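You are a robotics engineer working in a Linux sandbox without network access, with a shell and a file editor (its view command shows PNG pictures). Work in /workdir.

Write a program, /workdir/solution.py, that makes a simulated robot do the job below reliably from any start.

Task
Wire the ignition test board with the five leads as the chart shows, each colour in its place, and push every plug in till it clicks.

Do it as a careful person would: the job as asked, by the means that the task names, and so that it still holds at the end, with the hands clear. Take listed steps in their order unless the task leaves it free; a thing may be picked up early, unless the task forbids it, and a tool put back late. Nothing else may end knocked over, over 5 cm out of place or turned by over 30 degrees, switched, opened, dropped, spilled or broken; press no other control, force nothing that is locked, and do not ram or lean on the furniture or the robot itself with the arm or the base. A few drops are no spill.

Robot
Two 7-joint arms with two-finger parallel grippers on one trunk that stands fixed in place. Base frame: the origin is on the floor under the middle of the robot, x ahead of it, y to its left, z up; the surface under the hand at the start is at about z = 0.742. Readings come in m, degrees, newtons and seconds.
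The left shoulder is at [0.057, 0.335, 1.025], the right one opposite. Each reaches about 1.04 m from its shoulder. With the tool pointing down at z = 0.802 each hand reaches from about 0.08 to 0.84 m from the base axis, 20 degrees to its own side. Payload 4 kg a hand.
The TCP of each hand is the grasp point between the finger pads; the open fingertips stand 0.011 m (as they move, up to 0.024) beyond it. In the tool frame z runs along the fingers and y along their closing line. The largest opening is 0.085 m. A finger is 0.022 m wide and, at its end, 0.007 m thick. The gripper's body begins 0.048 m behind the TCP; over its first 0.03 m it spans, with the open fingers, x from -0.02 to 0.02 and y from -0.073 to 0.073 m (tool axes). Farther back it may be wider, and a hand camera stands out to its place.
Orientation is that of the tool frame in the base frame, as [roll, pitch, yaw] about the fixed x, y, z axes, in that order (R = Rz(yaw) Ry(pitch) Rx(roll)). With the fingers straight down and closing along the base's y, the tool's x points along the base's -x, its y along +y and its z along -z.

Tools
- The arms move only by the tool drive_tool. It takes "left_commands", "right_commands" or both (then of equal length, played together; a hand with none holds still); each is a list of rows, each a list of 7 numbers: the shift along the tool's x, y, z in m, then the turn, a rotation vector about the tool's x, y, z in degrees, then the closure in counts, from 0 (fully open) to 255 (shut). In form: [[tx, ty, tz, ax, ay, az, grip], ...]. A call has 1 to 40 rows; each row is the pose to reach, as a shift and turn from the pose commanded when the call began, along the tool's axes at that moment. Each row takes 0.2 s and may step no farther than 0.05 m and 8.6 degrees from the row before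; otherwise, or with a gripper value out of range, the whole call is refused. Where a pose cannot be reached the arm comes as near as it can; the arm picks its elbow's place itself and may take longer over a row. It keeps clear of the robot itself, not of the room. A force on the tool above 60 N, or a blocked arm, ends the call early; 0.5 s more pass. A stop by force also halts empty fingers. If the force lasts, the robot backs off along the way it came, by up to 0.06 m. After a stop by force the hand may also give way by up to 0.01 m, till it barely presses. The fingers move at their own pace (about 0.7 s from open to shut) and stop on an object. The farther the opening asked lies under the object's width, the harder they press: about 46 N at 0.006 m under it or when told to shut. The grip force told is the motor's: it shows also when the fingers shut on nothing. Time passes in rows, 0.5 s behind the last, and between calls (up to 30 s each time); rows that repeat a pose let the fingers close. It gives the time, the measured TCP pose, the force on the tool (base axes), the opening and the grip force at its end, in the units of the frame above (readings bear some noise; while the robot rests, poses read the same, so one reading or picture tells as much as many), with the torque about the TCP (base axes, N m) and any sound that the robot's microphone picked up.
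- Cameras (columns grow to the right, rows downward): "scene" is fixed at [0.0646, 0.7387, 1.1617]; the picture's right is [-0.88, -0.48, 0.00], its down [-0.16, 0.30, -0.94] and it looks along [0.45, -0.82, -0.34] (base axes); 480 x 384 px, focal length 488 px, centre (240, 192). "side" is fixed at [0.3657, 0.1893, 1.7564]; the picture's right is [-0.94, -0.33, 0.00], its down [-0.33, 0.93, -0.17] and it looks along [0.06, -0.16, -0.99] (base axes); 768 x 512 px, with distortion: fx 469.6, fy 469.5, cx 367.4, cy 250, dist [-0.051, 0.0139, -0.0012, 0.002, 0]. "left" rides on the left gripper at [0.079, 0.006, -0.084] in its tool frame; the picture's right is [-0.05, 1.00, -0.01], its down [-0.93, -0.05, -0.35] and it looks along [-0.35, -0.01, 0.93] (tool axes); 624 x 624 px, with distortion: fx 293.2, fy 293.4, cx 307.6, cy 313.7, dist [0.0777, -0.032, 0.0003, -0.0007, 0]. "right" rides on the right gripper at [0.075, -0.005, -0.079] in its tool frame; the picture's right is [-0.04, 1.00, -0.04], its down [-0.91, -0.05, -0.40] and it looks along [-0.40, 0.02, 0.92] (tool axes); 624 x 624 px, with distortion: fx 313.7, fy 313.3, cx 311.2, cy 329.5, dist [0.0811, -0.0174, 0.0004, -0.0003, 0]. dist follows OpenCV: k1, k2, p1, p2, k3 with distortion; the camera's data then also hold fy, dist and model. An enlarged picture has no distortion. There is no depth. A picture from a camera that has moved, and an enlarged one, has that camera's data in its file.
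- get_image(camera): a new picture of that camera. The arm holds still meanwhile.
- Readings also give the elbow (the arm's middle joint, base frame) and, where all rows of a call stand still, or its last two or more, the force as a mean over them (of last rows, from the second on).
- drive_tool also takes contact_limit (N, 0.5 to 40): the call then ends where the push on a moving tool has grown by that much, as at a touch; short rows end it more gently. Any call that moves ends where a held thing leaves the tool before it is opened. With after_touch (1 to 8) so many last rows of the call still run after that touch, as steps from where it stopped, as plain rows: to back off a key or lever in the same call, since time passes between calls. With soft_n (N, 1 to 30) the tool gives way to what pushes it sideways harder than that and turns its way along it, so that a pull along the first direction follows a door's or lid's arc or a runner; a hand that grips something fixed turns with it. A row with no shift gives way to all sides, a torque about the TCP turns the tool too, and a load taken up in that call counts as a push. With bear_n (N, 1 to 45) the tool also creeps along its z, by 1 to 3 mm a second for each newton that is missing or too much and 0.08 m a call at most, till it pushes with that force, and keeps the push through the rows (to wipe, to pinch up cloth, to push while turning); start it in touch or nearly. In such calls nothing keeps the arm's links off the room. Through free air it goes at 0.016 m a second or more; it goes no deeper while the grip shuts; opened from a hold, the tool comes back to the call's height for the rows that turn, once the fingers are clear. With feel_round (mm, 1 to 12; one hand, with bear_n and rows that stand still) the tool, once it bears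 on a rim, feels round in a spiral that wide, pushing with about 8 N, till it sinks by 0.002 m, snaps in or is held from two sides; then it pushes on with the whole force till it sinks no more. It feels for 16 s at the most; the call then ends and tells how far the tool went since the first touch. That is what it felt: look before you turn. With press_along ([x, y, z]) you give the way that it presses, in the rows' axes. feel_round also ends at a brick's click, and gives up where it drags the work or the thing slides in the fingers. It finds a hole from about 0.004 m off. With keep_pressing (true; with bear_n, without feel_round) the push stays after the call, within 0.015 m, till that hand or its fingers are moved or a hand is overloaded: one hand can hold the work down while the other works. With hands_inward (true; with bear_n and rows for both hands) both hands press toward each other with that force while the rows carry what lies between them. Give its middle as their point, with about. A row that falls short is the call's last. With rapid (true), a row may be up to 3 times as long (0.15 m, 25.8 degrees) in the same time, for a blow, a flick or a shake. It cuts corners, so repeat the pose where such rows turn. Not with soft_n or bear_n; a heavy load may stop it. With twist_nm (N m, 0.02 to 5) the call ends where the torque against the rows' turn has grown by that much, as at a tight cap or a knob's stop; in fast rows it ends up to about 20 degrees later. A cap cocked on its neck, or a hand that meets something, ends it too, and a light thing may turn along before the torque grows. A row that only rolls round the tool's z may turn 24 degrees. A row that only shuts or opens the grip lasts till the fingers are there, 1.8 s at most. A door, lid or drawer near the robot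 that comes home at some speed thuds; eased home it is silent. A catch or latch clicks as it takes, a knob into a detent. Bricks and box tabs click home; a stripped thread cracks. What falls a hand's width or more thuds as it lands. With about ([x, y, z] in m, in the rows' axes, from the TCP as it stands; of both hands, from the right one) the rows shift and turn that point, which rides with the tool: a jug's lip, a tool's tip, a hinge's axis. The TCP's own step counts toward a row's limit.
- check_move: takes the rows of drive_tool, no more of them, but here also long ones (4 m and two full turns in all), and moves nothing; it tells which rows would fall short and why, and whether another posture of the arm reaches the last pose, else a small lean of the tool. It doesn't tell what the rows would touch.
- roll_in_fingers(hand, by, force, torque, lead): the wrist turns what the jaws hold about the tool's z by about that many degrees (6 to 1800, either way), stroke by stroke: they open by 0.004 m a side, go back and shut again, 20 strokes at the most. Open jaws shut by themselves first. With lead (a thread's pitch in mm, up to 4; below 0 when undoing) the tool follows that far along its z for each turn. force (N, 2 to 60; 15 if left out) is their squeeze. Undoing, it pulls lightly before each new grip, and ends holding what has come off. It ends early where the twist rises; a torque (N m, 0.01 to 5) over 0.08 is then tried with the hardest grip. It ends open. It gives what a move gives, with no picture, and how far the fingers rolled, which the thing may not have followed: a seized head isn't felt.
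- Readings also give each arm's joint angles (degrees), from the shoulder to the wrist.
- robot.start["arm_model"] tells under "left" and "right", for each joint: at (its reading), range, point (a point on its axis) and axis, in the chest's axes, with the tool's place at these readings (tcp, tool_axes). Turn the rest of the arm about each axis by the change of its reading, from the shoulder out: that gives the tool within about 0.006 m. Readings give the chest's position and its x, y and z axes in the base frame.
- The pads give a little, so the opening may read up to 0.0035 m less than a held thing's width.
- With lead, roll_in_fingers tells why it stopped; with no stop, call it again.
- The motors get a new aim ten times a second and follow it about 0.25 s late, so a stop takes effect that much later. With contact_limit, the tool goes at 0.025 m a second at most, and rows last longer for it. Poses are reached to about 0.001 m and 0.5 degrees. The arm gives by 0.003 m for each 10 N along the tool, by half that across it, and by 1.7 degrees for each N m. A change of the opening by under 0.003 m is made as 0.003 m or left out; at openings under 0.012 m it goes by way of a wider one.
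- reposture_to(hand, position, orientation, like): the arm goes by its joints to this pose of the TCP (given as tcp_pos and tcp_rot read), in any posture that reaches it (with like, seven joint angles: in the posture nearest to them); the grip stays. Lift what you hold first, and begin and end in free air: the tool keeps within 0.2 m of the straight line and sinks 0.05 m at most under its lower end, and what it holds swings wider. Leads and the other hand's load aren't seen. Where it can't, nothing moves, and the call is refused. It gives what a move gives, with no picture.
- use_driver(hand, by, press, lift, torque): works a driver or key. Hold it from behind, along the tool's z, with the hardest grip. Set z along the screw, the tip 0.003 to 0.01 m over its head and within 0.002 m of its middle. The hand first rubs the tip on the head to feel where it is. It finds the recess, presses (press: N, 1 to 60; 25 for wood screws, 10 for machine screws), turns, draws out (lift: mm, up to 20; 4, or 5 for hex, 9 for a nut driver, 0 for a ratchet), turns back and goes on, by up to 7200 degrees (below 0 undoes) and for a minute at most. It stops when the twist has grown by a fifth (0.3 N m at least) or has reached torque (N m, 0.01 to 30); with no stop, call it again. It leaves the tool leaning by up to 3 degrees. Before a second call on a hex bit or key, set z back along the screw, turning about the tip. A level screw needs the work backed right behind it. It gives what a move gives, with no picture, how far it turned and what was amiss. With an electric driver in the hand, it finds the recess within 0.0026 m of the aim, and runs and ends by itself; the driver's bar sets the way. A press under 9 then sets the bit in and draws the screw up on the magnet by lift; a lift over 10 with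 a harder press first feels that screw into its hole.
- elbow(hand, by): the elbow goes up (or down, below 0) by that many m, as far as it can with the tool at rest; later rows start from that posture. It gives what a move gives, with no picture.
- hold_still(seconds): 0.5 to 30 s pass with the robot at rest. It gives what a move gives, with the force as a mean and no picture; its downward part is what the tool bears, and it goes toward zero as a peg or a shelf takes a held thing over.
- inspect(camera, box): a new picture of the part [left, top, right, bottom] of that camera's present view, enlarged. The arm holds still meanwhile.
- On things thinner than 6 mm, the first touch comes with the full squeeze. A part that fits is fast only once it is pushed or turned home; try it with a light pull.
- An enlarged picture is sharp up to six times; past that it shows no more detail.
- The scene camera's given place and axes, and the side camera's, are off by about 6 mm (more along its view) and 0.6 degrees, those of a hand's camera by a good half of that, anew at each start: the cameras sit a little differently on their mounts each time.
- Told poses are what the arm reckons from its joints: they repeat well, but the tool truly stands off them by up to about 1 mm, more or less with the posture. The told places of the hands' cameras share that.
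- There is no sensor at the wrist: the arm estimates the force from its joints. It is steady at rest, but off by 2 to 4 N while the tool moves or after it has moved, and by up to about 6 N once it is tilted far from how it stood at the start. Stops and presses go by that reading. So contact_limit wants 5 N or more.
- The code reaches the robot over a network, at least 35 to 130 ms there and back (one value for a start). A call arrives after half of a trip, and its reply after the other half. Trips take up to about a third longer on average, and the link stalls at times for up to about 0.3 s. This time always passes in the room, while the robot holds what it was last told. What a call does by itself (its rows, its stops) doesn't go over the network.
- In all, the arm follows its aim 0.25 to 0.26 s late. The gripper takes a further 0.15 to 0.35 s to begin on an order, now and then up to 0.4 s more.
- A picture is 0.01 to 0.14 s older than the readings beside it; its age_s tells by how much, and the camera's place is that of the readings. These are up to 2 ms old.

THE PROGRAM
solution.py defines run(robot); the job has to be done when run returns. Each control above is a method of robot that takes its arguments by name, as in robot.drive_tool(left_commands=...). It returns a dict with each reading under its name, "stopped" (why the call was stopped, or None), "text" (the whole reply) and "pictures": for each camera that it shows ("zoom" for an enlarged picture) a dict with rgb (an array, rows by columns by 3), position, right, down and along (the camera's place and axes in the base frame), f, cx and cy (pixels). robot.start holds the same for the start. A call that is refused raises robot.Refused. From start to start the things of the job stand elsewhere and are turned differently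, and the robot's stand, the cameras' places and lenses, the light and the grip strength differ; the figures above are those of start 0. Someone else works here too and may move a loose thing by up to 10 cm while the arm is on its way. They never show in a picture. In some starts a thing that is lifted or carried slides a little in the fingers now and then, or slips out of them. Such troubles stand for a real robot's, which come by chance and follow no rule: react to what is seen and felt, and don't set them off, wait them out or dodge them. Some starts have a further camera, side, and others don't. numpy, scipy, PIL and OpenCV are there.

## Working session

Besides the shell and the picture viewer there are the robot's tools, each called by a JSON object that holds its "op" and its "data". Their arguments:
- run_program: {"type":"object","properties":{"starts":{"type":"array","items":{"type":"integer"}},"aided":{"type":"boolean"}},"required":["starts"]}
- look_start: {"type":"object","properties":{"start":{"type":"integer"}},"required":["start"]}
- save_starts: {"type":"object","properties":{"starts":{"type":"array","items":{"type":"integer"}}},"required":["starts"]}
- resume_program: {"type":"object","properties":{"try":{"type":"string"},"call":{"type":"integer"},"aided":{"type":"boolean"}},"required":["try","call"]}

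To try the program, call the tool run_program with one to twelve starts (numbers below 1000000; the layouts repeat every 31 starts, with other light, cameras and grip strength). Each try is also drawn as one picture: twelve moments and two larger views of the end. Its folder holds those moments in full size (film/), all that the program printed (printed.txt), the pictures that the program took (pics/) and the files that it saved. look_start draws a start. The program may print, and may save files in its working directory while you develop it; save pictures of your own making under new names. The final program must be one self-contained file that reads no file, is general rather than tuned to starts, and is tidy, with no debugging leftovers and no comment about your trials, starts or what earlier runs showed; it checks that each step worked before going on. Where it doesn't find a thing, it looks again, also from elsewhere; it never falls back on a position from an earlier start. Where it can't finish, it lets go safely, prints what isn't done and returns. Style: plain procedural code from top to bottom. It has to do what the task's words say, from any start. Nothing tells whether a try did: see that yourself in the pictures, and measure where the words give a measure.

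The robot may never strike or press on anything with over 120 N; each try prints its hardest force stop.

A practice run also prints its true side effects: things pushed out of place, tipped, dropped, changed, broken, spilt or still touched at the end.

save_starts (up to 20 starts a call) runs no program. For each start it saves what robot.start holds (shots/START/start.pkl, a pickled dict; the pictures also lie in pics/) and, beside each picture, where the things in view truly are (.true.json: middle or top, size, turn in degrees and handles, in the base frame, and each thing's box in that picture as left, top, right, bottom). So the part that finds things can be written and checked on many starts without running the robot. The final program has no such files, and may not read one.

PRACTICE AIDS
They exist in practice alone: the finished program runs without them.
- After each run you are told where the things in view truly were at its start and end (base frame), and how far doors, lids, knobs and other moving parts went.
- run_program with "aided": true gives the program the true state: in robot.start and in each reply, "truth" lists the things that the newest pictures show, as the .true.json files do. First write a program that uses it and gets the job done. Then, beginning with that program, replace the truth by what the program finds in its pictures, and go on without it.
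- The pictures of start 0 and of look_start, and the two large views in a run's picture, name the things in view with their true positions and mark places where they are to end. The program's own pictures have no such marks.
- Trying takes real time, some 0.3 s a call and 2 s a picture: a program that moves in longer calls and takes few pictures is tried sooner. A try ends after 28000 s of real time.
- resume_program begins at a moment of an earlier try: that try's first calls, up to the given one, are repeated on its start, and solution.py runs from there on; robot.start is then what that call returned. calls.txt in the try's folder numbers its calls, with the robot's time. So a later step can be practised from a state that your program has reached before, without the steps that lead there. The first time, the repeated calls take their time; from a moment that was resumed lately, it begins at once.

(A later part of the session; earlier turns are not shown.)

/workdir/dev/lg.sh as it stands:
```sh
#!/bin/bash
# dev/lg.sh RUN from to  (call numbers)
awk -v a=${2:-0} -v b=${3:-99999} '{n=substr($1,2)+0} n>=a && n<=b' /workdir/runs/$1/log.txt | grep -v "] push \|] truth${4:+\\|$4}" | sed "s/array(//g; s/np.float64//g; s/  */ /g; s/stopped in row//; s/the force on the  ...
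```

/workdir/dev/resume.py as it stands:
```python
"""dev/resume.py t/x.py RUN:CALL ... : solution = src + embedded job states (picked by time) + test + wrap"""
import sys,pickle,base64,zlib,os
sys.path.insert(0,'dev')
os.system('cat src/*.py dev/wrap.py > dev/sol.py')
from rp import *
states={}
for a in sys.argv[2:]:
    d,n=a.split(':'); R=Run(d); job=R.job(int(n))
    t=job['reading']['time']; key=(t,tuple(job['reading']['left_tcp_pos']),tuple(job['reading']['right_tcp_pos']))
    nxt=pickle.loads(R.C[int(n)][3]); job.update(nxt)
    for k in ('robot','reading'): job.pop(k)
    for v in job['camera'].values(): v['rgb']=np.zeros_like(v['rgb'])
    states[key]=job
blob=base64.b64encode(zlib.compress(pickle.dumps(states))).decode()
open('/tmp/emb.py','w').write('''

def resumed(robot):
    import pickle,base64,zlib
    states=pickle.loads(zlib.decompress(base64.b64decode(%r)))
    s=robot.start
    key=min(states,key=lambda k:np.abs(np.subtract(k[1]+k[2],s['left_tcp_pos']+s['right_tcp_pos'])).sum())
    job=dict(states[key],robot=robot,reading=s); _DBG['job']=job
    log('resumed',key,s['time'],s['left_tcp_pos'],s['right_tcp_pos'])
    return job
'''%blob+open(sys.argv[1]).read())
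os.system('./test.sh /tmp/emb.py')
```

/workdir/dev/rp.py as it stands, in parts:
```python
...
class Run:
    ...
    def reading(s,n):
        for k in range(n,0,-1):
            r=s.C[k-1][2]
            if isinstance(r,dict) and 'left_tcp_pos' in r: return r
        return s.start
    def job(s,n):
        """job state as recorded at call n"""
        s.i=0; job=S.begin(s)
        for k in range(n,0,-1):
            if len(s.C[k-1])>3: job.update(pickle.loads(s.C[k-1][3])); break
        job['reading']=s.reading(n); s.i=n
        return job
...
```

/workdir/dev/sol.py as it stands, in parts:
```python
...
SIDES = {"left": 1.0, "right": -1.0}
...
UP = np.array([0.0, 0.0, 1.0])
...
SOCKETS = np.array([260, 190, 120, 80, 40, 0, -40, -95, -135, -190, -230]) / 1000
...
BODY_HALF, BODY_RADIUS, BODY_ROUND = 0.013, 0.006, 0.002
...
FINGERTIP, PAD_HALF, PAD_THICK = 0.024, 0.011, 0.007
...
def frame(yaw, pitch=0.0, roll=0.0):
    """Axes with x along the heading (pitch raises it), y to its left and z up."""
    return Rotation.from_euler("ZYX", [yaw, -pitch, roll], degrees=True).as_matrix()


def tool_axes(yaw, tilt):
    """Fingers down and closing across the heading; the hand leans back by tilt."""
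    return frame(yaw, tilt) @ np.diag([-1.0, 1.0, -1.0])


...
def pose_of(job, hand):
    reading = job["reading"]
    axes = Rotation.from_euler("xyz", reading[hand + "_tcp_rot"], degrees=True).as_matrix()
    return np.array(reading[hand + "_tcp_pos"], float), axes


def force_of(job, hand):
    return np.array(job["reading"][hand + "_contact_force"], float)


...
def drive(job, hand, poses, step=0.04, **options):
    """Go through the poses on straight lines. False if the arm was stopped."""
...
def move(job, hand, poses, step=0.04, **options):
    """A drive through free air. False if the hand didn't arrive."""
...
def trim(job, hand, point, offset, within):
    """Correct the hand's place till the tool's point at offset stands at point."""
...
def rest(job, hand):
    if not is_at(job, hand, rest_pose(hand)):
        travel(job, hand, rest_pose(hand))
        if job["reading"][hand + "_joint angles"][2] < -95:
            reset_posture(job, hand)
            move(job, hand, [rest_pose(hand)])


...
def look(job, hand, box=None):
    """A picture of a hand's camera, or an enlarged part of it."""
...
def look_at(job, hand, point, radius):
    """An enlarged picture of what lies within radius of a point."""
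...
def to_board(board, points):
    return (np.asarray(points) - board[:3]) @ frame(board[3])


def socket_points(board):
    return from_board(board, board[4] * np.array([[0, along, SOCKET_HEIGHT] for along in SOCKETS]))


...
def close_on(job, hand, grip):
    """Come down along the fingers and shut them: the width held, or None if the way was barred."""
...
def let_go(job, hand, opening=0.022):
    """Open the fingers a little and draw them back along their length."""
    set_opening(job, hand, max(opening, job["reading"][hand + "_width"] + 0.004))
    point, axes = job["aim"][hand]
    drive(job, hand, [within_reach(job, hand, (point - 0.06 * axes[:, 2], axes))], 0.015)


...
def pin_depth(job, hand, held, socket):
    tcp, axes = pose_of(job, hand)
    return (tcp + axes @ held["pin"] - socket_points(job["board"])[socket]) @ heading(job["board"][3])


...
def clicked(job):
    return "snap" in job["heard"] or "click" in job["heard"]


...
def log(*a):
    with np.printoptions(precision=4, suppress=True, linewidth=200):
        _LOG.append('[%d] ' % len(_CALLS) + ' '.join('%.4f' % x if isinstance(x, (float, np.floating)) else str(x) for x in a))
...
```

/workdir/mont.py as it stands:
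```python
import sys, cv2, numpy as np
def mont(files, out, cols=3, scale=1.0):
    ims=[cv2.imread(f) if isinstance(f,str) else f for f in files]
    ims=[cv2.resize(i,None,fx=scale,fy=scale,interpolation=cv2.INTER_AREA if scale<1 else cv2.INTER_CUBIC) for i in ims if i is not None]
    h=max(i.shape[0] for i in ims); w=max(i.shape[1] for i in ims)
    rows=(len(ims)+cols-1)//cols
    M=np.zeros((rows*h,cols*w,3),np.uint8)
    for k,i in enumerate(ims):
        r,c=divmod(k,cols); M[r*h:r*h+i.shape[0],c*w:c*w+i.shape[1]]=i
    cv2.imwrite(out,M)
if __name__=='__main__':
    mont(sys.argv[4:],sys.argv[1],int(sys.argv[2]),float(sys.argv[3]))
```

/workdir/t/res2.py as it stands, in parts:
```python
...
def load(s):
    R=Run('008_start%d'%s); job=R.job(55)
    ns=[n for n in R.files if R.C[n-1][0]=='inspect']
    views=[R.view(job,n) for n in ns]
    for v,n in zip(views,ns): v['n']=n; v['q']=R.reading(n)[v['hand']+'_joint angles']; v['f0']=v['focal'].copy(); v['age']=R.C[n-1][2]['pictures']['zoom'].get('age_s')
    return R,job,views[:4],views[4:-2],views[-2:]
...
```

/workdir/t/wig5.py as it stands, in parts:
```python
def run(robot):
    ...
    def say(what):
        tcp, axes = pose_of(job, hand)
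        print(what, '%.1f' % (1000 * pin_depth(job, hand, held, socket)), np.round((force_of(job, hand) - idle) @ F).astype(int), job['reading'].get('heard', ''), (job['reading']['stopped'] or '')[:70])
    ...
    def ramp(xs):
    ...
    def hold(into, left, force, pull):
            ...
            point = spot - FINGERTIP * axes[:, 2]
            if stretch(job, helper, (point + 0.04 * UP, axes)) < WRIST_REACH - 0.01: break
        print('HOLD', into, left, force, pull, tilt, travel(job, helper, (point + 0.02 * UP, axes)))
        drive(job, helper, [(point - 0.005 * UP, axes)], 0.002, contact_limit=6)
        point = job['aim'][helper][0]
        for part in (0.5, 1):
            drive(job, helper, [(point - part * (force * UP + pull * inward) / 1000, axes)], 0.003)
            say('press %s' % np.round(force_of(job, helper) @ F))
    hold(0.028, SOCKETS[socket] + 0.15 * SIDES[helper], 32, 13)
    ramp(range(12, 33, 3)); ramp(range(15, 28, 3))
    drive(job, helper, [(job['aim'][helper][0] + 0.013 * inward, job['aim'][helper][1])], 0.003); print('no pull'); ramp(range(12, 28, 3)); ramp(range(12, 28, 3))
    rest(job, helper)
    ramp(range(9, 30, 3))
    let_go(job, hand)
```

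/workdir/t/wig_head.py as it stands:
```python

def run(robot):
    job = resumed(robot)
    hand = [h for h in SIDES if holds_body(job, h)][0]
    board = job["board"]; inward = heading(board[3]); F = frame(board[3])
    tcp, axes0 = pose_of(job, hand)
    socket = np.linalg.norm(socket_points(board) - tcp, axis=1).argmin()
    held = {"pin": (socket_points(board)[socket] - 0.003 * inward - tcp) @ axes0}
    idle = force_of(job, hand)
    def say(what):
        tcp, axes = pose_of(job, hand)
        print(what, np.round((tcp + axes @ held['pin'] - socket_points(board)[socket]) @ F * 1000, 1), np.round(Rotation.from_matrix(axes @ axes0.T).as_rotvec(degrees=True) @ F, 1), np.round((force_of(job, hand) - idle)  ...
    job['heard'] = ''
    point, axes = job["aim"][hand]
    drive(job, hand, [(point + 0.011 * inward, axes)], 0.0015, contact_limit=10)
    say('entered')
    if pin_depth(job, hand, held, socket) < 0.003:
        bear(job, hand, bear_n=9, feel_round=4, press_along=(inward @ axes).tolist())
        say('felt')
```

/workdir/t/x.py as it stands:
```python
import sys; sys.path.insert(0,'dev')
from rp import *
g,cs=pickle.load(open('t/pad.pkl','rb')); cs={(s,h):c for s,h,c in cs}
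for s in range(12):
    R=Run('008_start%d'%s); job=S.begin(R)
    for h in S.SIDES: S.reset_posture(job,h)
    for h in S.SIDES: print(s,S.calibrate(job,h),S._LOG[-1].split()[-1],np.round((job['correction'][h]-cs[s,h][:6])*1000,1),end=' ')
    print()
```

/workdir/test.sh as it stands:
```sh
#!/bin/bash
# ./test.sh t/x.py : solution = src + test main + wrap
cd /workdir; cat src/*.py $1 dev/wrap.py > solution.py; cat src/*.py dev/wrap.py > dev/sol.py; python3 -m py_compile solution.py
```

{"op": "resume_program", "data": {"try": "009_start7", "call": 144}}

```text
start 7: the program ran to its end; ended at 275 s after 39 calls; force stops 0; side effects: none; picture: runs/016_start7/film.png
truly, at the start (base frame, m): red lead middle [0.402, 0.039, 0.734]; red plug middle [0.512, 0.069, 0.737], turned -109.0 degrees; red plug middle [0.503, -0.037, 0.737], turned -133.0 degrees; orange lead middle [0.427, -0.271, 0.734]; orange plug middle [0.506, -0.182, 0.737], turned -66.0 degrees; orange plug middle [0.553, -0.265, 0.737], turned -71.0 degrees; green lead middle [0.384, 0.237, 0.734]; green plug middle [0.496, 0.208, 0.737], turned -127.0 degrees; green plug middle [0.456, 0.138, 0.737], turned -147.0 degrees; blue lead middle [0.373, -0.152, 0.734]; blue plug middle [0.458, -0.088, 0.737], turned -87.0 degrees; blue plug middle [0.487, -0.119, 0.737], turned -79.0 degrees; yellow lead middle [0.319, 0.078, 0.734]; yellow plug middle [0.438, 0.117, 0.737], turned -114.0 degrees; yellow plug middle [0.408, -0.027, 0.737], turned -119.0 degrees; dowel sleeve middle [0.418, 0.423, 0.749], turned -48.0 degrees
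truly, at the end (base frame, m): red lead middle [0.511, -0.172, 0.747]; red plug middle [0.617, -0.208, 0.761], turned -86.0 degrees; red plug middle [0.608, -0.116, 0.761], turned -84.0 degrees; orange lead middle [0.428, -0.272, 0.734]; orange plug middle [0.508, -0.183, 0.737], turned -65.0 degrees; orange plug middle [0.553, -0.265, 0.737], turned -71.0 degrees; green lead middle [0.384, 0.237, 0.734]; green plug middle [0.496, 0.208, 0.737], turned -127.0 degrees; green plug middle [0.456, 0.138, 0.737], turned -147.0 degrees; blue lead middle [0.373, -0.152, 0.734]; blue plug middle [0.458, -0.087, 0.737], turned -86.0 degrees; blue plug middle [0.487, -0.119, 0.737], turned -80.0 degrees; yellow lead middle [0.319, 0.078, 0.734]; yellow plug middle [0.438, 0.117, 0.737], turned -114.0 degrees; yellow plug middle [0.408, -0.027, 0.737], turned -119.0 degrees; ignition test board middle [0.662, 0.047, 0.809], turned -84.0 degrees
entered 4.6 [-4  2  5]  
HOLD 0.028 -0.08000000000000002 32 13 12 True
press [ 2.  2. 17.] 5.3 [4 2 0]  
press [ 6.  4. 36.] 5.3 [5 2 0]  
12 h [ 6  4 35] 24.3 7.1 [-11  -1   4]  
15 h [ 6  4 35] 24.3 7.6 [-16   0   4]  
18 h [ 7  4 35] 24.3 8.6 [-19   0   5]  
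21 h [ 7  4 35] 24.3 9.1 [-25  -1   6]  
24 h [ 7  3 35] 24.3 9.3 [-31  -2   9]  
27 h [ 7  3 35] 24.3 10.6 [-34  -1  11]  
30 h [ 7  4 34] 24.3 12.0 [-35  -2  14] snap 

15 h [ 6  4 35] 24.3 12.1 [-20   0   5]  
18 h [ 7  4 35] 24.3 12.1 [-26  -1   7]  
21 h [ 7  4 35] 24.3 12.1 [-31  -2   9]  
24 h [ 7  3 35] 24.3 12.2 [-36  -2  11]  
27 h [ 7  3 34] 24.3 12.2 [-40  -1  12]  

no pull
12 h [-12  11  40] 24.9 12.4 [-14   1   5]  
15 h [-12  11  40] 24.9 12.4 [-19   1   6]  
18 h [-12  11  40] 24.9 12.4 [-25  -1   9]  
21 h [-10  10  39] 26.0 14.2 [-27  -2   9]  

12 h [-11  10  40] 26.0 14.4 [-15   0   6]  
15 h [-10  10  39] 26.0 14.4 [-20  -1   8]  
18 h [-10  10  39] 26.0 14.4 [-27  -2  10]  
21 h [-8  8 37] 27.5 17.2 [-27  -1   9]  

9 h [ 0  0 -1] -135.1 17.2 [-11   0   5]  
12 h [ 1  0 -1] -135.2 17.2 [-18  -1   8]  
15 h [ 0  0 -1] -135.2 20.2 [-16  -1   7]
```

{"op": "resume_program", "data": {"try": "009_start8", "call": 200}}

```text
start 8: the program ran to its end; ended at 329 s after 32 calls; force stops 0; side effects: none; picture: runs/017_start8/film.png
truly, at the start (base frame, m): red lead middle [0.337, -0.037, 0.752]; red plug middle [0.456, -0.072, 0.755], turned -131.0 degrees; red plug middle [0.405, -0.066, 0.755], turned -47.0 degrees; orange lead middle [0.353, -0.276, 0.752]; orange plug middle [0.456, -0.319, 0.755], turned -126.0 degrees; orange plug middle [0.452, -0.336, 0.755], turned -110.0 degrees; green lead middle [0.422, 0.215, 0.752]; green plug middle [0.528, 0.215, 0.755], turned -135.0 degrees; green plug middle [0.519, 0.13, 0.755], turned -125.0 degrees; blue lead middle [0.338, -0.139, 0.752]; blue plug middle [0.428, -0.118, 0.755], turned -98.0 degrees; blue plug middle [0.467, -0.153, 0.755], turned -101.0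 degrees; yellow lead middle [0.385, 0.102, 0.752]; yellow plug middle [0.475, 0.061, 0.755], turned -154.0 degrees; yellow plug middle [0.465, 0.001, 0.755], turned -127.0 degrees; ignition test board middle [0.617, -0.048, 0.826], turned -97.0 degrees
truly, at the end (base frame, m): red lead middle [0.425, -0.232, 0.764]; red plug middle [0.531, -0.19, 0.778], turned -100.0 degrees; red plug middle [0.514, -0.281, 0.778], turned -101.0 degrees; orange lead middle [0.353, -0.276, 0.752]; orange plug middle [0.455, -0.319, 0.755], turned -126.0 degrees; orange plug middle [0.452, -0.336, 0.755], turned -110.0 degrees; green lead middle [0.422, 0.215, 0.752]; green plug middle [0.528, 0.215, 0.755], turned -135.0 degrees; green plug middle [0.519, 0.13, 0.755], turned -125.0 degrees; blue lead middle [0.342, -0.141, 0.752]; blue plug middle [0.439, -0.119, 0.755], turned -95.0 degrees; blue plug middle [0.467, -0.153, 0.755], turned -101.0 degrees; yellow lead middle [0.444, 0.072, 0.757]; yellow plug middle [0.577, 0.052, 0.778], turned -99.0 degrees; yellow plug middle [0.491, -0.029, 0.755], turned -129.0 degrees; ignition test board middle [0.628, -0.051, 0.826], turned -101.0 degrees
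entered 0.1 [0 0 1]  stopped in row 8 (left hand): the force on the tool changed by as much
felt 3.8 [-1  0  0]  stopped in row 6 (left hand): it sank and bears again, or is held from
HOLD 0.028 -0.03 32 13 12 True
press [ 3. -2. 25.] 3.8 [ 0  0 -1]  
press [ 7. -7. 49.] 3.8 [ 1  0 -2]  
12 h [ 7 -7 48] 20.3 6.7 [-17   4   5]  
15 h [ 7 -7 48] 20.3 6.7 [-22   4   6]  
18 h [ 8 -6 48] 20.3 8.0 [-26   5   9]  
21 h [ 8 -7 47] 20.3 8.0 [-30   6   8]  
24 h [ 9 -6 47] 20.9 11.1 [-33   6  10]  
27 h [ 9 -6 47] 21.0 12.7 [-35   7  11]  
30 h [11 -5 46] 21.7 15.1 [-35   7  10]  

15 h [10 -5 46] 21.7 15.4 [-29   5   7]  
18 h [11 -5 46] 21.7 15.4 [-35   7   9]  
21 h [11 -5 46] 22.1 19.2 [-34   7   9] snap 

no pull
12 h [-9 -9 53] 22.8 19.1 [-25   6   4]  
15 h [-7 -9 52] 24.5 22.6 [-25   6   2]  

12 h [-7 -9 52] 24.5 22.7 [-25   6   2]  
15 h [-4 -8 51] 26.0 25.5 [-27   7   4]  

9 h [-1  1  2] -70.2 29.8 [-13   4   0]
```

```bash
cd /workdir && python3 - <<'E'
s=open('t/wig5.py').read()
i=s.index("    hold(0.028")
open('t/wig6.py','w').write(s[:i]+'''    hold(0.03, SOCKETS[socket] + 0.125 * SIDES[helper], 28, 14)
    point, axes = job['aim'][hand]
    drive(job, hand, [(point + 0.006 * inward, axes)], 0.002)
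    for k in range(4):
        drive(job, helper, [(job['aim'][helper][0] - 0.004 * inward - 0.001 * UP, job['aim'][helper][1])], 0.003)
        say('pull %s %.1f' % (np.round(force_of(job, helper) @ F), to_board(board, pose_of(job, helper)[0])[0] * 1000))
    ramp(range(15, 36, 3)); ramp(range(18, 30, 3))
    look(job, helper); job['robot'].get_image(camera='scene')
    rest(job, helper)
    let_go(job, hand)
''')
E
python3 dev/resume.py t/wig6.py 009_start7:144 009_start8:200 009_start9:429
```

```text
(no output)
```

{"op": "resume_program", "data": {"try": "009_start8", "call": 200, "aided": true}}

```text
start 8: the program ran to its end; ended at 320 s after 29 calls; force stops 0; side effects: none; picture: runs/018_start8/film.png
truly, at the start (base frame, m): red lead middle [0.337, -0.037, 0.752]; red plug middle [0.456, -0.072, 0.755], turned -131.0 degrees; red plug middle [0.405, -0.066, 0.755], turned -47.0 degrees; orange lead middle [0.353, -0.276, 0.752]; orange plug middle [0.456, -0.319, 0.755], turned -126.0 degrees; orange plug middle [0.452, -0.336, 0.755], turned -110.0 degrees; green lead middle [0.422, 0.215, 0.752]; green plug middle [0.528, 0.215, 0.755], turned -135.0 degrees; green plug middle [0.519, 0.13, 0.755], turned -125.0 degrees; blue lead middle [0.338, -0.139, 0.752]; blue plug middle [0.428, -0.118, 0.755], turned -98.0 degrees; blue plug middle [0.467, -0.153, 0.755], turned -101.0 degrees; yellow lead middle [0.385, 0.102, 0.752]; yellow plug middle [0.475, 0.061, 0.755], turned -154.0 degrees; yellow plug middle [0.465, 0.001, 0.755], turned -127.0 degrees; ignition test board middle [0.617, -0.048, 0.826], turned -97.0 degrees
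truly, at the end (base frame, m): red lead middle [0.428, -0.231, 0.764]; red plug middle [0.534, -0.191, 0.778], turned -101.0 degrees; red plug middle [0.516, -0.281, 0.778], turned -102.0 degrees; orange lead middle [0.353, -0.276, 0.752]; orange plug middle [0.456, -0.319, 0.755], turned -126.0 degrees; orange plug middle [0.452, -0.336, 0.755], turned -110.0 degrees; green lead middle [0.422, 0.215, 0.752]; green plug middle [0.528, 0.215, 0.755], turned -135.0 degrees; green plug middle [0.519, 0.13, 0.755], turned -125.0 degrees; blue lead middle [0.342, -0.141, 0.752]; blue plug middle [0.439, -0.119, 0.755], turned -95.0 degrees; blue plug middle [0.467, -0.153, 0.755], turned -101.0 degrees; yellow lead middle [0.447, 0.072, 0.757]; yellow plug middle [0.579, 0.051, 0.779], turned -100.0 degrees; yellow plug middle [0.491, -0.033, 0.755], turned -132.0 degrees; ignition test board middle [0.634, -0.053, 0.826], turned -102.0 degrees
entered 0.1 [0 0 1]  stopped in row 8 (left hand): the force on the tool changed by as much
felt 3.8 [-1  0  0]  stopped in row 6 (left hand): it sank and bears again, or is held from
HOLD 0.03 -0.0050000000000000044 28 14 12 True
press [ 4. -2. 21.] 3.8 [-1  0 -1]  
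press [ 9. -6. 41.] 3.8 [ 0  0 -1]  
pull [16. -3. 41.] 22.0 3.8 [-10   1   3]  
pull [21. -2. 40.] 21.6 3.9 [-10   1   3]  
pull [28. -1. 42.] 21.3 3.9 [-11   1   3]  
pull [ 0. -0.  0.] 21.4 3.9 [-1  0  0]  stopped in row 2 (right hand): the arm was blocked (hand on something 
15 h [0 0 0] 20.9 6.1 [-15   3   6]  
18 h [0 0 0] 20.9 9.5 [-14   3   6]  
21 h [0 0 0] 20.8 13.1 [-15   4   7]  
24 h [0 0 0] 20.9 15.5 [-14   4   4]  
27 h [0 0 0] 20.9 18.5 [-14   4   4]  

18 h [0 0 0] 20.9 24.3 [-14   4   4]  
21 h [0 0 0] 20.9 25.8 [-15   5   4]  
24 h [0 0 0] 20.9 29.4 [-14   5   4]  
27 h [0 0 0] 20.9 32.7 [-15   5   4]
```

```bash
cd /workdir && python3 - <<'E'
s=open('t/wig_head.py').read()
i=s.index("    drive(job, hand, [(point + 0.011")
open('t/wig7.py','w').write(s[:i]+'''    for y, z, pitch, yaw in ((-0.3, -1.1, 0, 0), (-0.3, -2, 0, 0), (-0.3, -1.1, 4, 0), (-0.3, -1.1, -3, 0), (0.7, -1.1, 0, 0), (-1.3, -1.1, 0, 0), (-0.3, -1.1, 0, 3), (-0.3, -1.1, 0, -3), (-0.3, -3, 0, 0), (-0.3, 1, 0, 0), (1.7, -1.1, 0, 0), (-2.3, -1.1, 0, 0)):
        turned = Rotation.from_rotvec(-pitch * F[:, 1] + yaw * UP, degrees=True).as_matrix() @ axes
        goal = socket_points(board)[socket] + F @ [-3, y, z] / 1000
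        drive(job, hand, [(goal - turned @ held['pin'], turned)], 0.004)
        trim(job, hand, goal, held['pin'], 0.0003)
        p = job['aim'][hand][0]; out = ''
        for x in (7, 10, 13, 16, 19):
            drive(job, hand, [(p + x * inward / 1000, turned)], 0.0015)
            out += ' %.1f:%.0f' % (1000 * pin_depth(job, hand, held, socket), -(force_of(job, hand) - idle) @ inward)
            if pin_depth(job, hand, held, socket) > 0.007 or (x == 10 and pin_depth(job, hand, held, socket) < 0.0015): break
        say('%g %g %g %g:' % (y, z, pitch, yaw) + out)
        drive(job, hand, [(p - 0.008 * inward, turned)], 0.003)
        if clicked(job): break
    let_go(job, hand)
''')
E
python3 dev/resume.py t/wig7.py 009_start9:429
```

```text
(no output)
```

{"op": "resume_program", "data": {"try": "009_start9", "call": 429, "aided": true}}

```text
start 9: the program ran to its end; ended at 774 s after 117 calls; force stops 0; side effects: none; picture: runs/019_start9/film.png
truly, at the start (base frame, m): red lead middle [0.353, -0.156, 0.738]; red plug middle [0.458, -0.133, 0.741], turned -68.0 degrees; red plug middle [0.459, -0.113, 0.741], turned -68.0 degrees; orange lead middle [0.302, -0.359, 0.737]; orange plug middle [0.424, -0.325, 0.741], turned -84.0 degrees; orange plug middle [0.403, -0.414, 0.741], turned -102.0 degrees; green lead middle [0.417, 0.053, 0.739]; green plug middle [0.518, 0.082, 0.741], turned -97.0 degrees; green plug middle [0.537, 0.028, 0.741], turned -81.0 degrees; blue lead middle [0.377, -0.221, 0.737]; blue plug middle [0.492, -0.21, 0.741], turned -97.0 degrees; blue plug middle [0.485, -0.261, 0.741], turned -97.0 degrees; yellow lead middle [0.407, 0.014, 0.737]; yellow plug middle [0.502, -0.05, 0.741], turned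 -127.0 degrees; yellow plug middle [0.491, -0.059, 0.741], turned -122.0 degrees; dowel sleeve middle [0.442, 0.297, 0.753], turned -85.0 degrees
truly, at the end (base frame, m): red lead middle [0.331, -0.035, 0.753]; red plug middle [0.337, -0.148, 0.741], turned 96.0 degrees; red plug middle [0.397, -0.126, 0.741], turned -25.0 degrees; orange lead middle [0.459, -0.297, 0.745]; orange plug middle [0.562, -0.337, 0.763], turned -94.0 degrees; orange plug middle [0.565, -0.286, 0.763], turned -93.0 degrees; green lead middle [0.474, -0.332, 0.753]; green plug middle [0.556, -0.424, 0.763], turned -94.0 degrees; green plug middle [0.567, -0.249, 0.763], turned -93.0 degrees; blue lead middle [0.444, -0.147, 0.741]; blue plug middle [0.549, -0.186, 0.741], turned -123.0 degrees; blue plug middle [0.548, -0.176, 0.752], turned -94.0 degrees; yellow lead middle [0.407, 0.014, 0.737]; yellow plug middle [0.502, -0.05, 0.741], turned -127.0 degrees; yellow plug middle [0.491, -0.059, 0.741], turned -122.0 degrees; ignition test board middle [0.635, -0.23, 0.809], turned -94.0 degrees
-0.3 -1.1 0 0: 3.3:4 4.3:10 4.7:12 5.5:15 8.3:16 [ 8.3 -0.3 -1.3] [-0.2  0.6 -0. ] [-16.3  -1.4   7.3] 
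-0.3 -2 0 0: 3.0:3 4.1:9 4.9:12 5.6:17 8.4:16 [ 8.4 -0.3 -1.4] [-0.2  0.6 -0. ] [-16.2  -1.7   7.1] 
-0.3 -1.1 4 0: 3.3:4 4.1:7 4.7:13 5.6:18 8.5:18 [ 8.5 -0.3 -1.2] [-0.  -3.3  0.1] [-17.8  -0.1   5.5] 
-0.3 -1.1 -3 0: 3.1:4 3.7:7 4.6:12 5.4:17 8.1:16 [ 8.1 -0.3 -1.7] [-0.2  3.6  0.1] [-16.5  -1.2   6.2] 
0.7 -1.1 0 0: 2.9:4 4.0:8 4.8:12 5.8:16 8.3:16 [ 8.3 -0.5 -1.2] [-0.4  0.8 -0.1] [-16.4  -1.7   4.9] 
-1.3 -1.1 0 0: 3.5:5 4.3:9 4.8:12 5.4:16 8.2:17 [ 8.2 -0.2 -1.5] [-0.1  0.9  0.3] [-16.6   0.2   5.8] 
-0.3 -1.1 0 3: 3.0:4 4.2:8 4.7:12 5.5:16 8.1:17 [ 8.1 -0.2 -1.4] [-0.   0.6  3.1] [-16.9  -1.1   6.1] 
-0.3 -1.1 0 -3: 3.1:4 4.0:9 4.7:12 5.4:16 8.3:17 [ 8.3 -0.5 -1.5] [-0.1  0.5 -2.7] [-17.   -2.4   5.9] 
-0.3 -3 0 0: 1.8:6 1.8:10 1.9:17 1.8:22 1.9:28 [ 1.9 -0.8 -2.8] [-0.3  1.1  0.4] [-27.8  -3.2  11.1] 
-0.3 1 0 0: 2.3:4 3.7:5 4.4:10 5.3:13 8.3:14 [ 8.3 -0.2 -1.6] [-0.1  0.9  0.3] [-14.1  -1.5   2. ] 
1.7 -1.1 0 0: 3.0:5 4.1:8 4.9:11 5.8:15 8.4:15 [ 8.4 -0.3 -1.5] [-0.2  0.7  0.1] [-14.7  -3.1   4.6] 
-2.3 -1.1 0 0: 2.8:3 3.9:7 4.8:11 5.4:16 8.4:17 [ 8.4 -0.3 -1.4] [0.1 0.6 0.6] [-17.3   1.5   6.2]
```

```bash
cd /workdir && python3 - <<'E'
s=open('t/wig_head.py').read()
open('t/wig8.py','w').write(s+'''    point, axes = job["aim"][hand]
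    drive(job, hand, [(point + 0.008 * inward, axes)], 0.0015); say('in')
    point = job["aim"][hand][0] - ((job["aim"][hand][0] - pose_of(job, hand)[0]) @ inward) * inward
    drive(job, hand, [(point, axes)], 0.004)
    let_go(job, hand)
    look_at(job, hand, socket_points(board)[socket] - 0.02 * inward, 0.04)
    axes = tool_axes(board[3], 2)
    tip = socket_points(board)[socket] - (0.008 + 2 * BODY_HALF * board[4] + PAD_HALF + 0.002) * inward - 0.007 * UP
    grip = {"tip": tip, "axes": axes, "opening": 0.022}
    move(job, hand, [(tip - 0.07 * axes[:, 2], axes)])
    print('width', close_on(job, hand, grip))
    look_at(job, hand, socket_points(board)[socket] - 0.02 * inward, 0.03)
    point, axes = job["aim"][hand]; idle = force_of(job, hand)
    for x in range(3, 40, 3):
        drive(job, hand, [(point + x * inward / 1000, axes)], 0.0015); say('%d %.4f' % (x, job['reading'][hand + '_width']))
        if clicked(job) or (force_of(job, hand) - idle) @ inward < -45: break
    look_at(job, hand, socket_points(board)[socket] - 0.02 * inward, 0.03)
    point = job["aim"][hand][0] - ((job["aim"][hand][0] - pose_of(job, hand)[0]) @ inward) * inward
    drive(job, hand, [(point, axes)], 0.004)
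    let_go(job, hand)
''')
E
python3 dev/resume.py t/wig8.py 009_start9:429
```

```text
(no output)
```

{"op": "resume_program", "data": {"try": "009_start9", "call": 429, "aided": true}}

```text
start 9: the program ran to its end; ended at 660 s after 28 calls; force stops 0; side effects: none; picture: runs/020_start9/film.png
truly, at the start (base frame, m): red lead middle [0.353, -0.156, 0.738]; red plug middle [0.458, -0.133, 0.741], turned -68.0 degrees; red plug middle [0.459, -0.113, 0.741], turned -68.0 degrees; orange lead middle [0.302, -0.359, 0.737]; orange plug middle [0.424, -0.325, 0.741], turned -84.0 degrees; orange plug middle [0.403, -0.414, 0.741], turned -102.0 degrees; green lead middle [0.417, 0.053, 0.739]; green plug middle [0.518, 0.082, 0.741], turned -97.0 degrees; green plug middle [0.537, 0.028, 0.741], turned -81.0 degrees; blue lead middle [0.377, -0.221, 0.737]; blue plug middle [0.492, -0.21, 0.741], turned -97.0 degrees; blue plug middle [0.485, -0.261, 0.741], turned -97.0 degrees; yellow lead middle [0.407, 0.014, 0.737]; yellow plug middle [0.502, -0.05, 0.741], turned -127.0 degrees; yellow plug middle [0.491, -0.059, 0.741], turned -122.0 degrees; dowel sleeve middle [0.442, 0.297, 0.753], turned -85.0 degrees
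truly, at the end (base frame, m): red lead middle [0.34, -0.04, 0.753]; red plug middle [0.34, -0.156, 0.741], turned 93.0 degrees; red plug middle [0.428, -0.115, 0.741], turned -117.0 degrees; orange lead middle [0.478, -0.29, 0.745]; orange plug middle [0.578, -0.333, 0.763], turned -100.0 degrees; orange plug middle [0.586, -0.283, 0.763], turned -99.0 degrees; green lead middle [0.492, -0.323, 0.751]; green plug middle [0.563, -0.42, 0.763], turned -100.0 degrees; green plug middle [0.592, -0.247, 0.763], turned -99.0 degrees; blue lead middle [0.481, -0.141, 0.746]; blue plug middle [0.553, -0.2, 0.741], turned -145.0 degrees; blue plug middle [0.598, -0.174, 0.763], turned -97.0 degrees; yellow lead middle [0.407, 0.014, 0.737]; yellow plug middle [0.502, -0.05, 0.741], turned -127.0 degrees; yellow plug middle [0.491, -0.059, 0.741], turned -122.0 degrees; ignition test board middle [0.661, -0.235, 0.809], turned -99.0 degrees
entered [ 4.  -0.3 -0.8] [ 0.   0.5 -0. ] [-8.9 -1.   1.1] 
in [ 8.3 -0.4 -1.1] [-0.1  0.7 -0. ] [-14.3  -0.2   5.8] 
width 0.0067
3 0.0067 [-11.6  -0.5  -9.5] [ 0.   7.2 -0. ] [-4.7 -1.1  1.4] 
6 0.0067 [-11.7  -0.3  -9.8] [0.  7.5 0.1] [-10.   -1.4   2.8] 
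9 0.0067 [-11.9   0.5 -10.8] [-0.1  8.   0.2] [-15.4  -2.1   2.9] 
12 0.0067 [-11.8   0.7 -11.5] [-0.1  8.3  0.3] [-20.3  -3.6   5.5] 
15 0.0067 [-11.6   0.8 -12.1] [-0.2  8.7  0.3] [-24.9  -4.8   6.1] 
18 0.0067 [-11.5   0.9 -12.6] [-0.2  8.9  0.4] [-27.7  -4.2   6.3] 
21 0.0067 [-10.5   1.3 -13.2] [-0.3  9.4  0.5] [-32.2  -4.6   6.3] 
24 0.0067 [ -9.3   2.  -13.3] [-0.2  9.5  0.5] [-34.3  -5.3   9.7] 
27 0.0073 [ -6.3   2.6 -13.3] [-0.1  9.5  0.6] [-34.6  -3.4   5.9] 
30 0.0067 [17.3  2.5 -9.2] [0.4 7.2 0.3] [-0.1  1.9  1. ] 
33 0.0067 [17.2  2.6 -9.2] [0.3 7.3 0.3] [-6.4  1.2  2.1] 
36 0.0067 [18.3  2.7 -9.3] [0.2 7.6 0.3] [-10.1  -0.    2.6] 
39 0.0067 [20.5  3.4 -9.8] [0.3 7.6 0.3] [-10.8   1.4   2.4]
```

```bash
cd /workdir && dev/lg.sh 009_start9 50 999 'close\|again\|down\|slid\|socket\|entered\|heard\|width\|held' | cut -c1-140 | tail -62
```

```text
[230] grip None {cost: 109.3, blocked: 149.3, shift: 0.0, opening: 0.019, depth: -0.000, tilt: 23.6, yaw: -0.383}
[230] setback blocked
[236] scene g1.7 b1.7 b1.7 g1.7 y1.6 y1.6 r1.6 r1.5 r1.5 r1.4 g1.2 r1.2 g0.98 o0.88 o1.1 y1.0 o1.0 o1.0
[236] TAKE green [-0.06 0.276 0.005] 11.4 5 right
[245] grip 5 {cost: -0.058, blocked: 0.0, shift: 0.0, opening: 0.023, depth: 0.002, tilt: 8.8, yaw: 8.6}
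[295] scene g1.7 b1.7 b1.4 y1.6 y1.6 g1.5 r1.5 r1.4 r1.4 r1.4 r1.2 r1.2 y0.87 y0.81 r0.78 y1.0 y1.0 y0.81 r0.69
[295] TAKE green [-0.106 0.246 0.005] 49.0 9 right
[304] grip 9 {cost: -0.088, blocked: 0.0, shift: 0.0, opening: 0.023, depth: 0.004, tilt: 5.8, yaw: 49.7}
[348] scene b1.7 b1.7 y1.6 y1.6 r1.5 r1.5 r1.4 r1.4 r1.3 r0.99 r1.2 g0.95 y1.1 r1.1 y1.1 y0.88 y1.1
[348] TAKE red [-0.18 0.13 0.021] -3.5 8 right
[357] grip 8 {cost: 161.8, blocked: 225.0, shift: 0.0, opening: 0.023, depth: 0.000, tilt: 23.6, yaw: 2.1}
[357] grip None {cost: 161.8, blocked: 225.0, shift: 0.0, opening: 0.023, depth: 0.000, tilt: 23.6, yaw: 2.1}
[357] setback blocked
[364] cord grip {cost: (2.8), blocked: (0.0), tip: [ 0.299, -0.109, 0.748]), opening: 0.017, ahead: (0.114), turn: 0, hand: right}
[371] lay [-0.24 0.092 0. ] -78.5
[382] scene r1.7 r1.7 b1.7 b1.7 y1.7 y1.6 r1.5 g1.0 y0.97 r0.98 y0.82 y0.88 y0.86 r1.0 r0.79 y1.0 y1.0
[382] TAKE yellow [-0.102 0.186 0.010] -33.5 0 left
[393] grip 0 {cost: 123.0, blocked: 172.2, shift: -0.002, opening: 0.019, depth: 0.002, tilt: 5.9, yaw: -31.5}
[393] grip None {cost: 123.0, blocked: 172.2, shift: -0.002, opening: 0.019, depth: 0.002, tilt: 5.9, yaw: -31.5}
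[393] setback blocked
[399] scene r1.7 r1.7 b1.7 b1.7 y1.7 y1.5 r1.5 r1.1 g1.3 g1.1 o0.98 y1.1 y0.88 g0.97 o0.79 o1.0 g0.80
[399] TAKE blue [-0.094 -0.016 0.005] -3.5 3 right
[408] grip 3 {cost: 1.5, blocked: 1.1, shift: 0.0, opening: 0.023, depth: 0.002, tilt: 9.5, yaw: -7.5}
[460] scene r1.7 b1.7 y1.6 y1.6 r1.3 r1.5 r1.0 y1.2 y1.0 y0.95 r1.1 y0.86 g0.91 y1.1 y0.95 y1.0
[460] TAKE blue [-0.048 0.052 0.005] -48.5 1 left
[469] grip 1 {cost: 8.8, blocked: 11.3, shift: -0.002, opening: 0.019, depth: 0.003, tilt: 5.0, yaw: -47.1}
[469] grip None {cost: 8.8, blocked: 11.3, shift: -0.002, opening: 0.019, depth: 0.003, tilt: 5.0, yaw: -47.1}
[469] setback blocked
[478] cord grip {cost: (2.4), blocked: (0.0), tip: [ 0.462, -0.128, 0.735]), opening: 0.017, ahead: (0.097), turn: 0, hand: right}
[483] lay [-0.106 0.142 0. ] 26.4
[486] stop  18 (right hand): limit
[494] scene r1.7 r1.7 b1.7 y1.6 y1.6 r1.3 r1.0 r1.2 r1.2 g1.0 g0.99 y0.95 b1.1 y1.0 y1.0
[494] TAKE blue [-0.102 0.16 0.005] 33.9 1 left
[503] grip 1 {cost: 0.853, blocked: 0.303, shift: 0.0, opening: 0.023, depth: 0.002, tilt: 9.4, yaw: 35.4}
[543] scene r1.7 r1.7 y1.6 r1.6 y1.5 r1.3 r1.4 r1.0 g0.89 y0.88 y1.1 y1.1 y1.0
[543] TAKE yellow [-0.094 0.196 0.010] -34.0 0 left
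[552] grip 0 {cost: 169.7, blocked: 239.1, shift: 0.002, opening: 0.019, depth: 0.000, tilt: 5.9, yaw: -37.1}
[552] grip None {cost: 169.7, blocked: 239.1, shift: 0.002, opening: 0.019, depth: 0.000, tilt: 5.9, yaw: -37.1}
[552] setback blocked
[558] scene r1.7 r1.7 y1.6 y1.6 r1.5 r1.3 r1.3 r0.93 g0.94 y1.1 y1.1 y0.85 y0.75 y1.0 y1.0
[558] TAKE yellow [-0.11 0.188 0.015] -26.5 0 left
[567] grip 0 {cost: 138.6, blocked: 190.7, shift: 0.0, opening: 0.015, depth: -0.000, tilt: 24.3, yaw: -31.5}
[567] grip None {cost: 138.6, blocked: 190.7, shift: 0.0, opening: 0.015, depth: -0.000, tilt: 24.3, yaw: -31.5}
[567] setback blocked
[576] cord grip {cost: (2.1), blocked: (0.0), tip: [ 0.415, -0.013 , 0.735]), opening: 0.017, ahead: (0.086), turn: 0, hand: right}
[581] lay [-0.198 0.194 0. ] 55.9
[592] scene y1.7 y1.7 r1.7 r1.7 g1.0 g1.1 g1.2 y1.1 o0.86 y1.1 o0.84
[592] TAKE yellow [-0.214 0.204 0.005] 78.4 0 left
[601] grip 0 {cost: -0.088, blocked: 0.0, shift: 0.0, opening: 0.023, depth: 0.004, tilt: 5.0, yaw: 75.4}
[651] scene r1.7 r1.7 y1.5 r1.6 y1.3 y1.3 y1.3 y1.3 y1.3 r1.2 y0.98 y1.2 y1.0 y1.2 y0.78
[651] TAKE yellow [-0.158 0.168 0.005] 25.9 2 left
[660] grip 2 {cost: 32.7, blocked: 46.7, shift: 0.0, opening: 0.023, depth: 0.002, tilt: 9.1, yaw: 26.3}
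[660] grip None {cost: 32.7, blocked: 46.7, shift: 0.0, opening: 0.023, depth: 0.002, tilt: 9.1, yaw: 26.3}
[660] setback blocked
[669] cord grip {cost: (1.4), blocked: (0.002), tip: [ 0.392, -0.063, 0.735]), opening: 0.017, ahead: (0.057), turn: 0, hand: right}
[675] lay [-0.232 0.186 0. ] -79.0
[686] scene r1.7 r1.7 y1.7 r1.5 y1.3 y1.3 y1.3 y1.2 y1.2 y1.0 y1.2 r1.2 y1.2 y1.1 y1.0
[686] TAKE yellow [-0.248 0.218 0.005] -109.0 2 left
[697] grip 2 {cost: -0.064, blocked: 0.0, shift: 0.0, opening: 0.023, depth: 0.003, tilt: 9.5, yaw: -106.3}
[753] scene r1.7 r1.7 r1.6 y1.4 y1.3 y1.3 y0.95 r1.2 g0.97 y0.91
[753] LIMIT
[757] cpu 59.2
```

```bash
cd /workdir && cat > dev/moved.py <<'E'
import sys,pickle,glob,numpy as np
for d in sys.argv[1:]:
    try: st,C=pickle.load(open(d+'/calls.pkl','rb'))
    except Exception: continue
    last={};out=[]
    first=next((i for i,c in enumerate(C) if c[0]=='drive_tool' and any(k.endswith('commands') and v[-1][6]==255 for k,v in c[1].items())),len(C))
    for i,r in enumerate([st]+[c[2] for c in C]):
        if not isinstance(r,dict) or not r.get('pictures'): continue
        for t in r.get('truth') or []:
            n=t['name']
            if 'plug' in n or ('lead' in n and i>first) or 'centre' not in t: continue
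            if n in last and np.linalg.norm(np.subtract(t['centre'],last[n]))>0.006: out.append('%d %s %.0f'%(i,n,1000*np.linalg.norm(np.subtract(t['centre'],last[n]))))
            last[n]=t['centre']
    print(d[5:],len(C),out[:6])
E
python3 dev/moved.py runs/00[5-9]*
```

```text
006_start0 78 []
006_start13 91 []
006_start2 98 []
006_start5 87 []
007_start0 541 ['400 long head nut 49', '405 long head nut 49']
007_start7 552 ['136 ignition test board 13', '201 ignition test board 7']
008_start0 66 []
008_start1 66 []
008_start10 66 []
008_start11 66 ['20 dowel sleeve 50', '51 dowel sleeve 50']
008_start2 66 []
008_start3 66 []
008_start4 66 []
008_start5 66 []
008_start6 66 ['5 dowel sleeve 47', '13 dowel sleeve 47']
008_start7 66 []
008_start8 66 []
008_start9 71 ['5 dowel sleeve 49', '13 dowel sleeve 49', '25 dowel sleeve 99']
009_start0 631 []
009_start7 679 ['206 ignition test board 64', '542 ignition test board 133']
009_start8 554 ['264 ignition test board 95', '309 ignition test board 9', '493 ignition test board 8']
009_start9 757 ['5 dowel sleeve 49', '13 dowel sleeve 49', '20 dowel sleeve 99', '597 dowel sleeve 99', '665 dowel sleeve 99', '693 dowel sleeve 99']
```

```bash
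cd /workdir && cat > dev/entry.py <<'E'
import sys,re,pickle,numpy as np
sys.path.insert(0,'dev')
from rp import *
num=lambda s:[float(x) for x in re.findall(r'-?\d+\.?\d*(?:e-?\d+)?',s)]
rows=[]
for d in sys.argv[1:]:
    R=Run(d); L=open(R.d+'/log.txt').read().split('\n')
    for i,l in enumerate(L):
        if '] held' in l: h=num(l)[1:]
        if '] socket' in l: so=l
        if '] entered' in l:
            n=int(num(l)[0]); job=R.job(n); hand='left' if 'left_commands' in R.C[n-1][1] else 'right'
            F=S.frame(job['board'][3]); job['reading']=R.reading(n-1); p0,a0=S.pose_of(job,hand)
            sp=S.socket_points(job['board']); k=np.linalg.norm(sp-p0,axis=1).argmin()
            pin=np.array(h[:3])/1000+0.028*job['board'][4]*np.array([-np.cos(np.radians(h[3])),0,np.sin(np.radians(h[3]))])
            pts=[]
            for m in range(n,n+16):
                job['reading']=R.reading(m); p,a=S.pose_of(job,hand); q=(p+a@pin-sp[k])@F*1000
                if 4.5<q[0]<9.5 and job['reading'][hand+'_width']<0.014: pts.append(q)
            if pts:
                q=np.median(pts,0); rows.append([q[1],q[2],h[1]-h[5],h[2]-h[6],h[0]-h[4],h[3]-h[7]])
                if len(sys.argv)<7: print(d[5:],n,hand[0],k,'bore y z %.1f %.1f'%(q[1],q[2]),'fit-prior x y z %.1f %.1f %.1f lean %.1f'%(h[0]-h[4],h[1]-h[5],h[2]-h[6],h[3]-h[7]),'board dz %.1f'%((job['board'][2]-job['table'])*1000),'tip %.1f'%(job['tip_offset'][hand]*1000),so.split(']')[1][8:],'felt' if 'felt' in L[i+1]+L[i+2] else '')
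rows=np.array(rows); print(len(rows),rows.mean(0),rows.std(0)); print(np.corrcoef(rows.T)[:2])
E
python3 dev/entry.py runs/009*
```

```text
009_start0 90 r 8 bore y z 0.2 0.3 fit-prior x y z 0.0 0.0 -0.3 lean -0.6 board dz 0.2 tip 0.0 [6, 7, 8, 9, 10, 8, 8 felt
009_start0 145 r 10 bore y z 0.1 -0.1 fit-prior x y z 0.1 -0.1 -1.0 lean 0.6 board dz 0.8 tip 0.0 [9, 10, 10, 10 
009_start0 203 l 2 bore y z -0.1 0.7 fit-prior x y z 0.8 0.0 -0.4 lean 0.2 board dz 0.1 tip 0.5 [1, 2, 3, 4, 2, 2 felt
009_start0 257 l 0 bore y z -0.1 -0.4 fit-prior x y z 0.1 0.0 0.2 lean -0.4 board dz 0.4 tip 0.5 [0, 1, 0, 0 
009_start0 310 l 3 bore y z -0.1 0.1 fit-prior x y z -0.6 0.2 1.9 lean -0.7 board dz 0.1 tip 0.5 [3, 4, 5, 3, 3 felt
009_start0 370 l 1 bore y z 0.1 0.4 fit-prior x y z -0.3 0.2 -0.7 lean 0.2 board dz -0.2 tip 0.5 [1, 1, 1 
009_start0 433 r 7 bore y z 0.3 -0.3 fit-prior x y z 0.8 -0.0 -0.4 lean 3.2 board dz 0.4 tip 0.0 [5, 6, 7, 9, 7, 7 
009_start0 486 r 6 bore y z 0.0 0.4 fit-prior x y z 0.2 -0.1 -0.3 lean 0.0 board dz 0.0 tip 0.0 [4, 6, 6 
009_start0 540 l 5 bore y z 0.1 -0.4 fit-prior x y z -0.3 0.3 0.8 lean 0.3 board dz 0.3 tip 0.5 [4, 5, 5, 5 
009_start0 594 r 9 bore y z -0.2 -0.1 fit-prior x y z 0.1 -0.4 0.2 lean -0.5 board dz 0.3 tip 0.0 [9, 9, 9 
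009_start7 90 r 8 bore y z 0.3 -0.6 fit-prior x y z -1.2 0.4 -0.7 lean -0.3 board dz -0.1 tip -0.8 [6, 7, 8, 9, 10, 8, 8 
009_start7 145 r 10 bore y z 0.1 0.5 fit-prior x y z -0.6 0.2 0.5 lean -0.2 board dz -1.3 tip -0.8 [9, 10, 10, 10 
009_start7 423 l 2 bore y z 0.2 -0.4 fit-prior x y z -1.1 0.1 1.1 lean -3.3 board dz -0.9 tip -1.4 [1, 2, 3, 4, 2, 2 
009_start7 481 l 2 bore y z 0.4 -1.3 fit-prior x y z 1.0 0.1 -0.9 lean 1.9 board dz -0.7 tip -1.4 [1, 2, 3, 4, 2, 2 
009_start8 89 r 8 bore y z 0.1 0.2 fit-prior x y z 0.5 0.3 -0.1 lean 1.1 board dz 0.2 tip 0.3 [6, 7, 8, 9, 10, 8, 8 
009_start8 145 r 10 bore y z 0.2 0.1 fit-prior x y z 0.4 0.2 -0.0 lean -1.2 board dz 0.3 tip 0.3 [9, 10, 10, 10 
009_start8 201 l 2 bore y z 0.1 1.2 fit-prior x y z 0.3 -0.0 -1.0 lean 0.7 board dz 0.1 tip 0.3 [1, 2, 3, 4, 2, 2 felt
009_start9 99 r 7 bore y z -0.3 -0.2 fit-prior x y z -0.6 0.1 -0.3 lean 0.0 board dz 0.1 tip 0.0 [5, 6, 7, 8, 9, 7, 7 
009_start9 154 r 6 bore y z -0.3 -0.5 fit-prior x y z 0.3 -0.2 -0.3 lean 0.8 board dz 0.0 tip 0.0 [4, 5, 6, 8, 6, 6 
009_start9 266 r 5 bore y z 0.1 -1.2 fit-prior x y z -0.6 0.2 0.6 lean -0.3 board dz 0.4 tip 0.0 [3, 4, 5, 5, 5 
009_start9 325 r 9 bore y z 0.1 -1.4 fit-prior x y z -0.2 0.1 0.7 lean -0.6 board dz 0.5 tip 0.0 [8, 9, 10, 9, 9 
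009_start9 430 r 3 bore y z 0.2 -0.7 fit-prior x y z -0.7 0.2 0.3 lean 0.2 board dz 0.2 tip 0.0 [2, 3, 4, 3, 3 
009_start9 525 l 1 bore y z -0.1 -0.5 fit-prior x y z -0.3 0.1 0.0 lean 0.7 board dz -0.4 tip -0.3 [0, 1, 2, 1, 1 
009_start9 626 l 0 bore y z -0.3 0.0 fit-prior x y z -0.2 0.1 -0.6 lean 0.2 board dz -0.2 tip -0.3 [0, 0, 0 
009_start9 721 l 2 bore y z -0.1 -0.1 fit-prior x y z -0.2 0.2 -0.2 lean 0.9 board dz -0.4 tip -0.3 [2, 4, 2, 2 
25 [ 0.0444 -0.1805  0.0955 -0.0379 -0.0836  0.1268] [0.1945 0.6083 0.1727 0.68   0.5672 1.1277]
[[ 1.     -0.2198  0.4446 -0.0965  0.0375  0.0843]
 [-0.2198  1.     -0.2181 -0.2424  0.1672 -0.033 ]]
```

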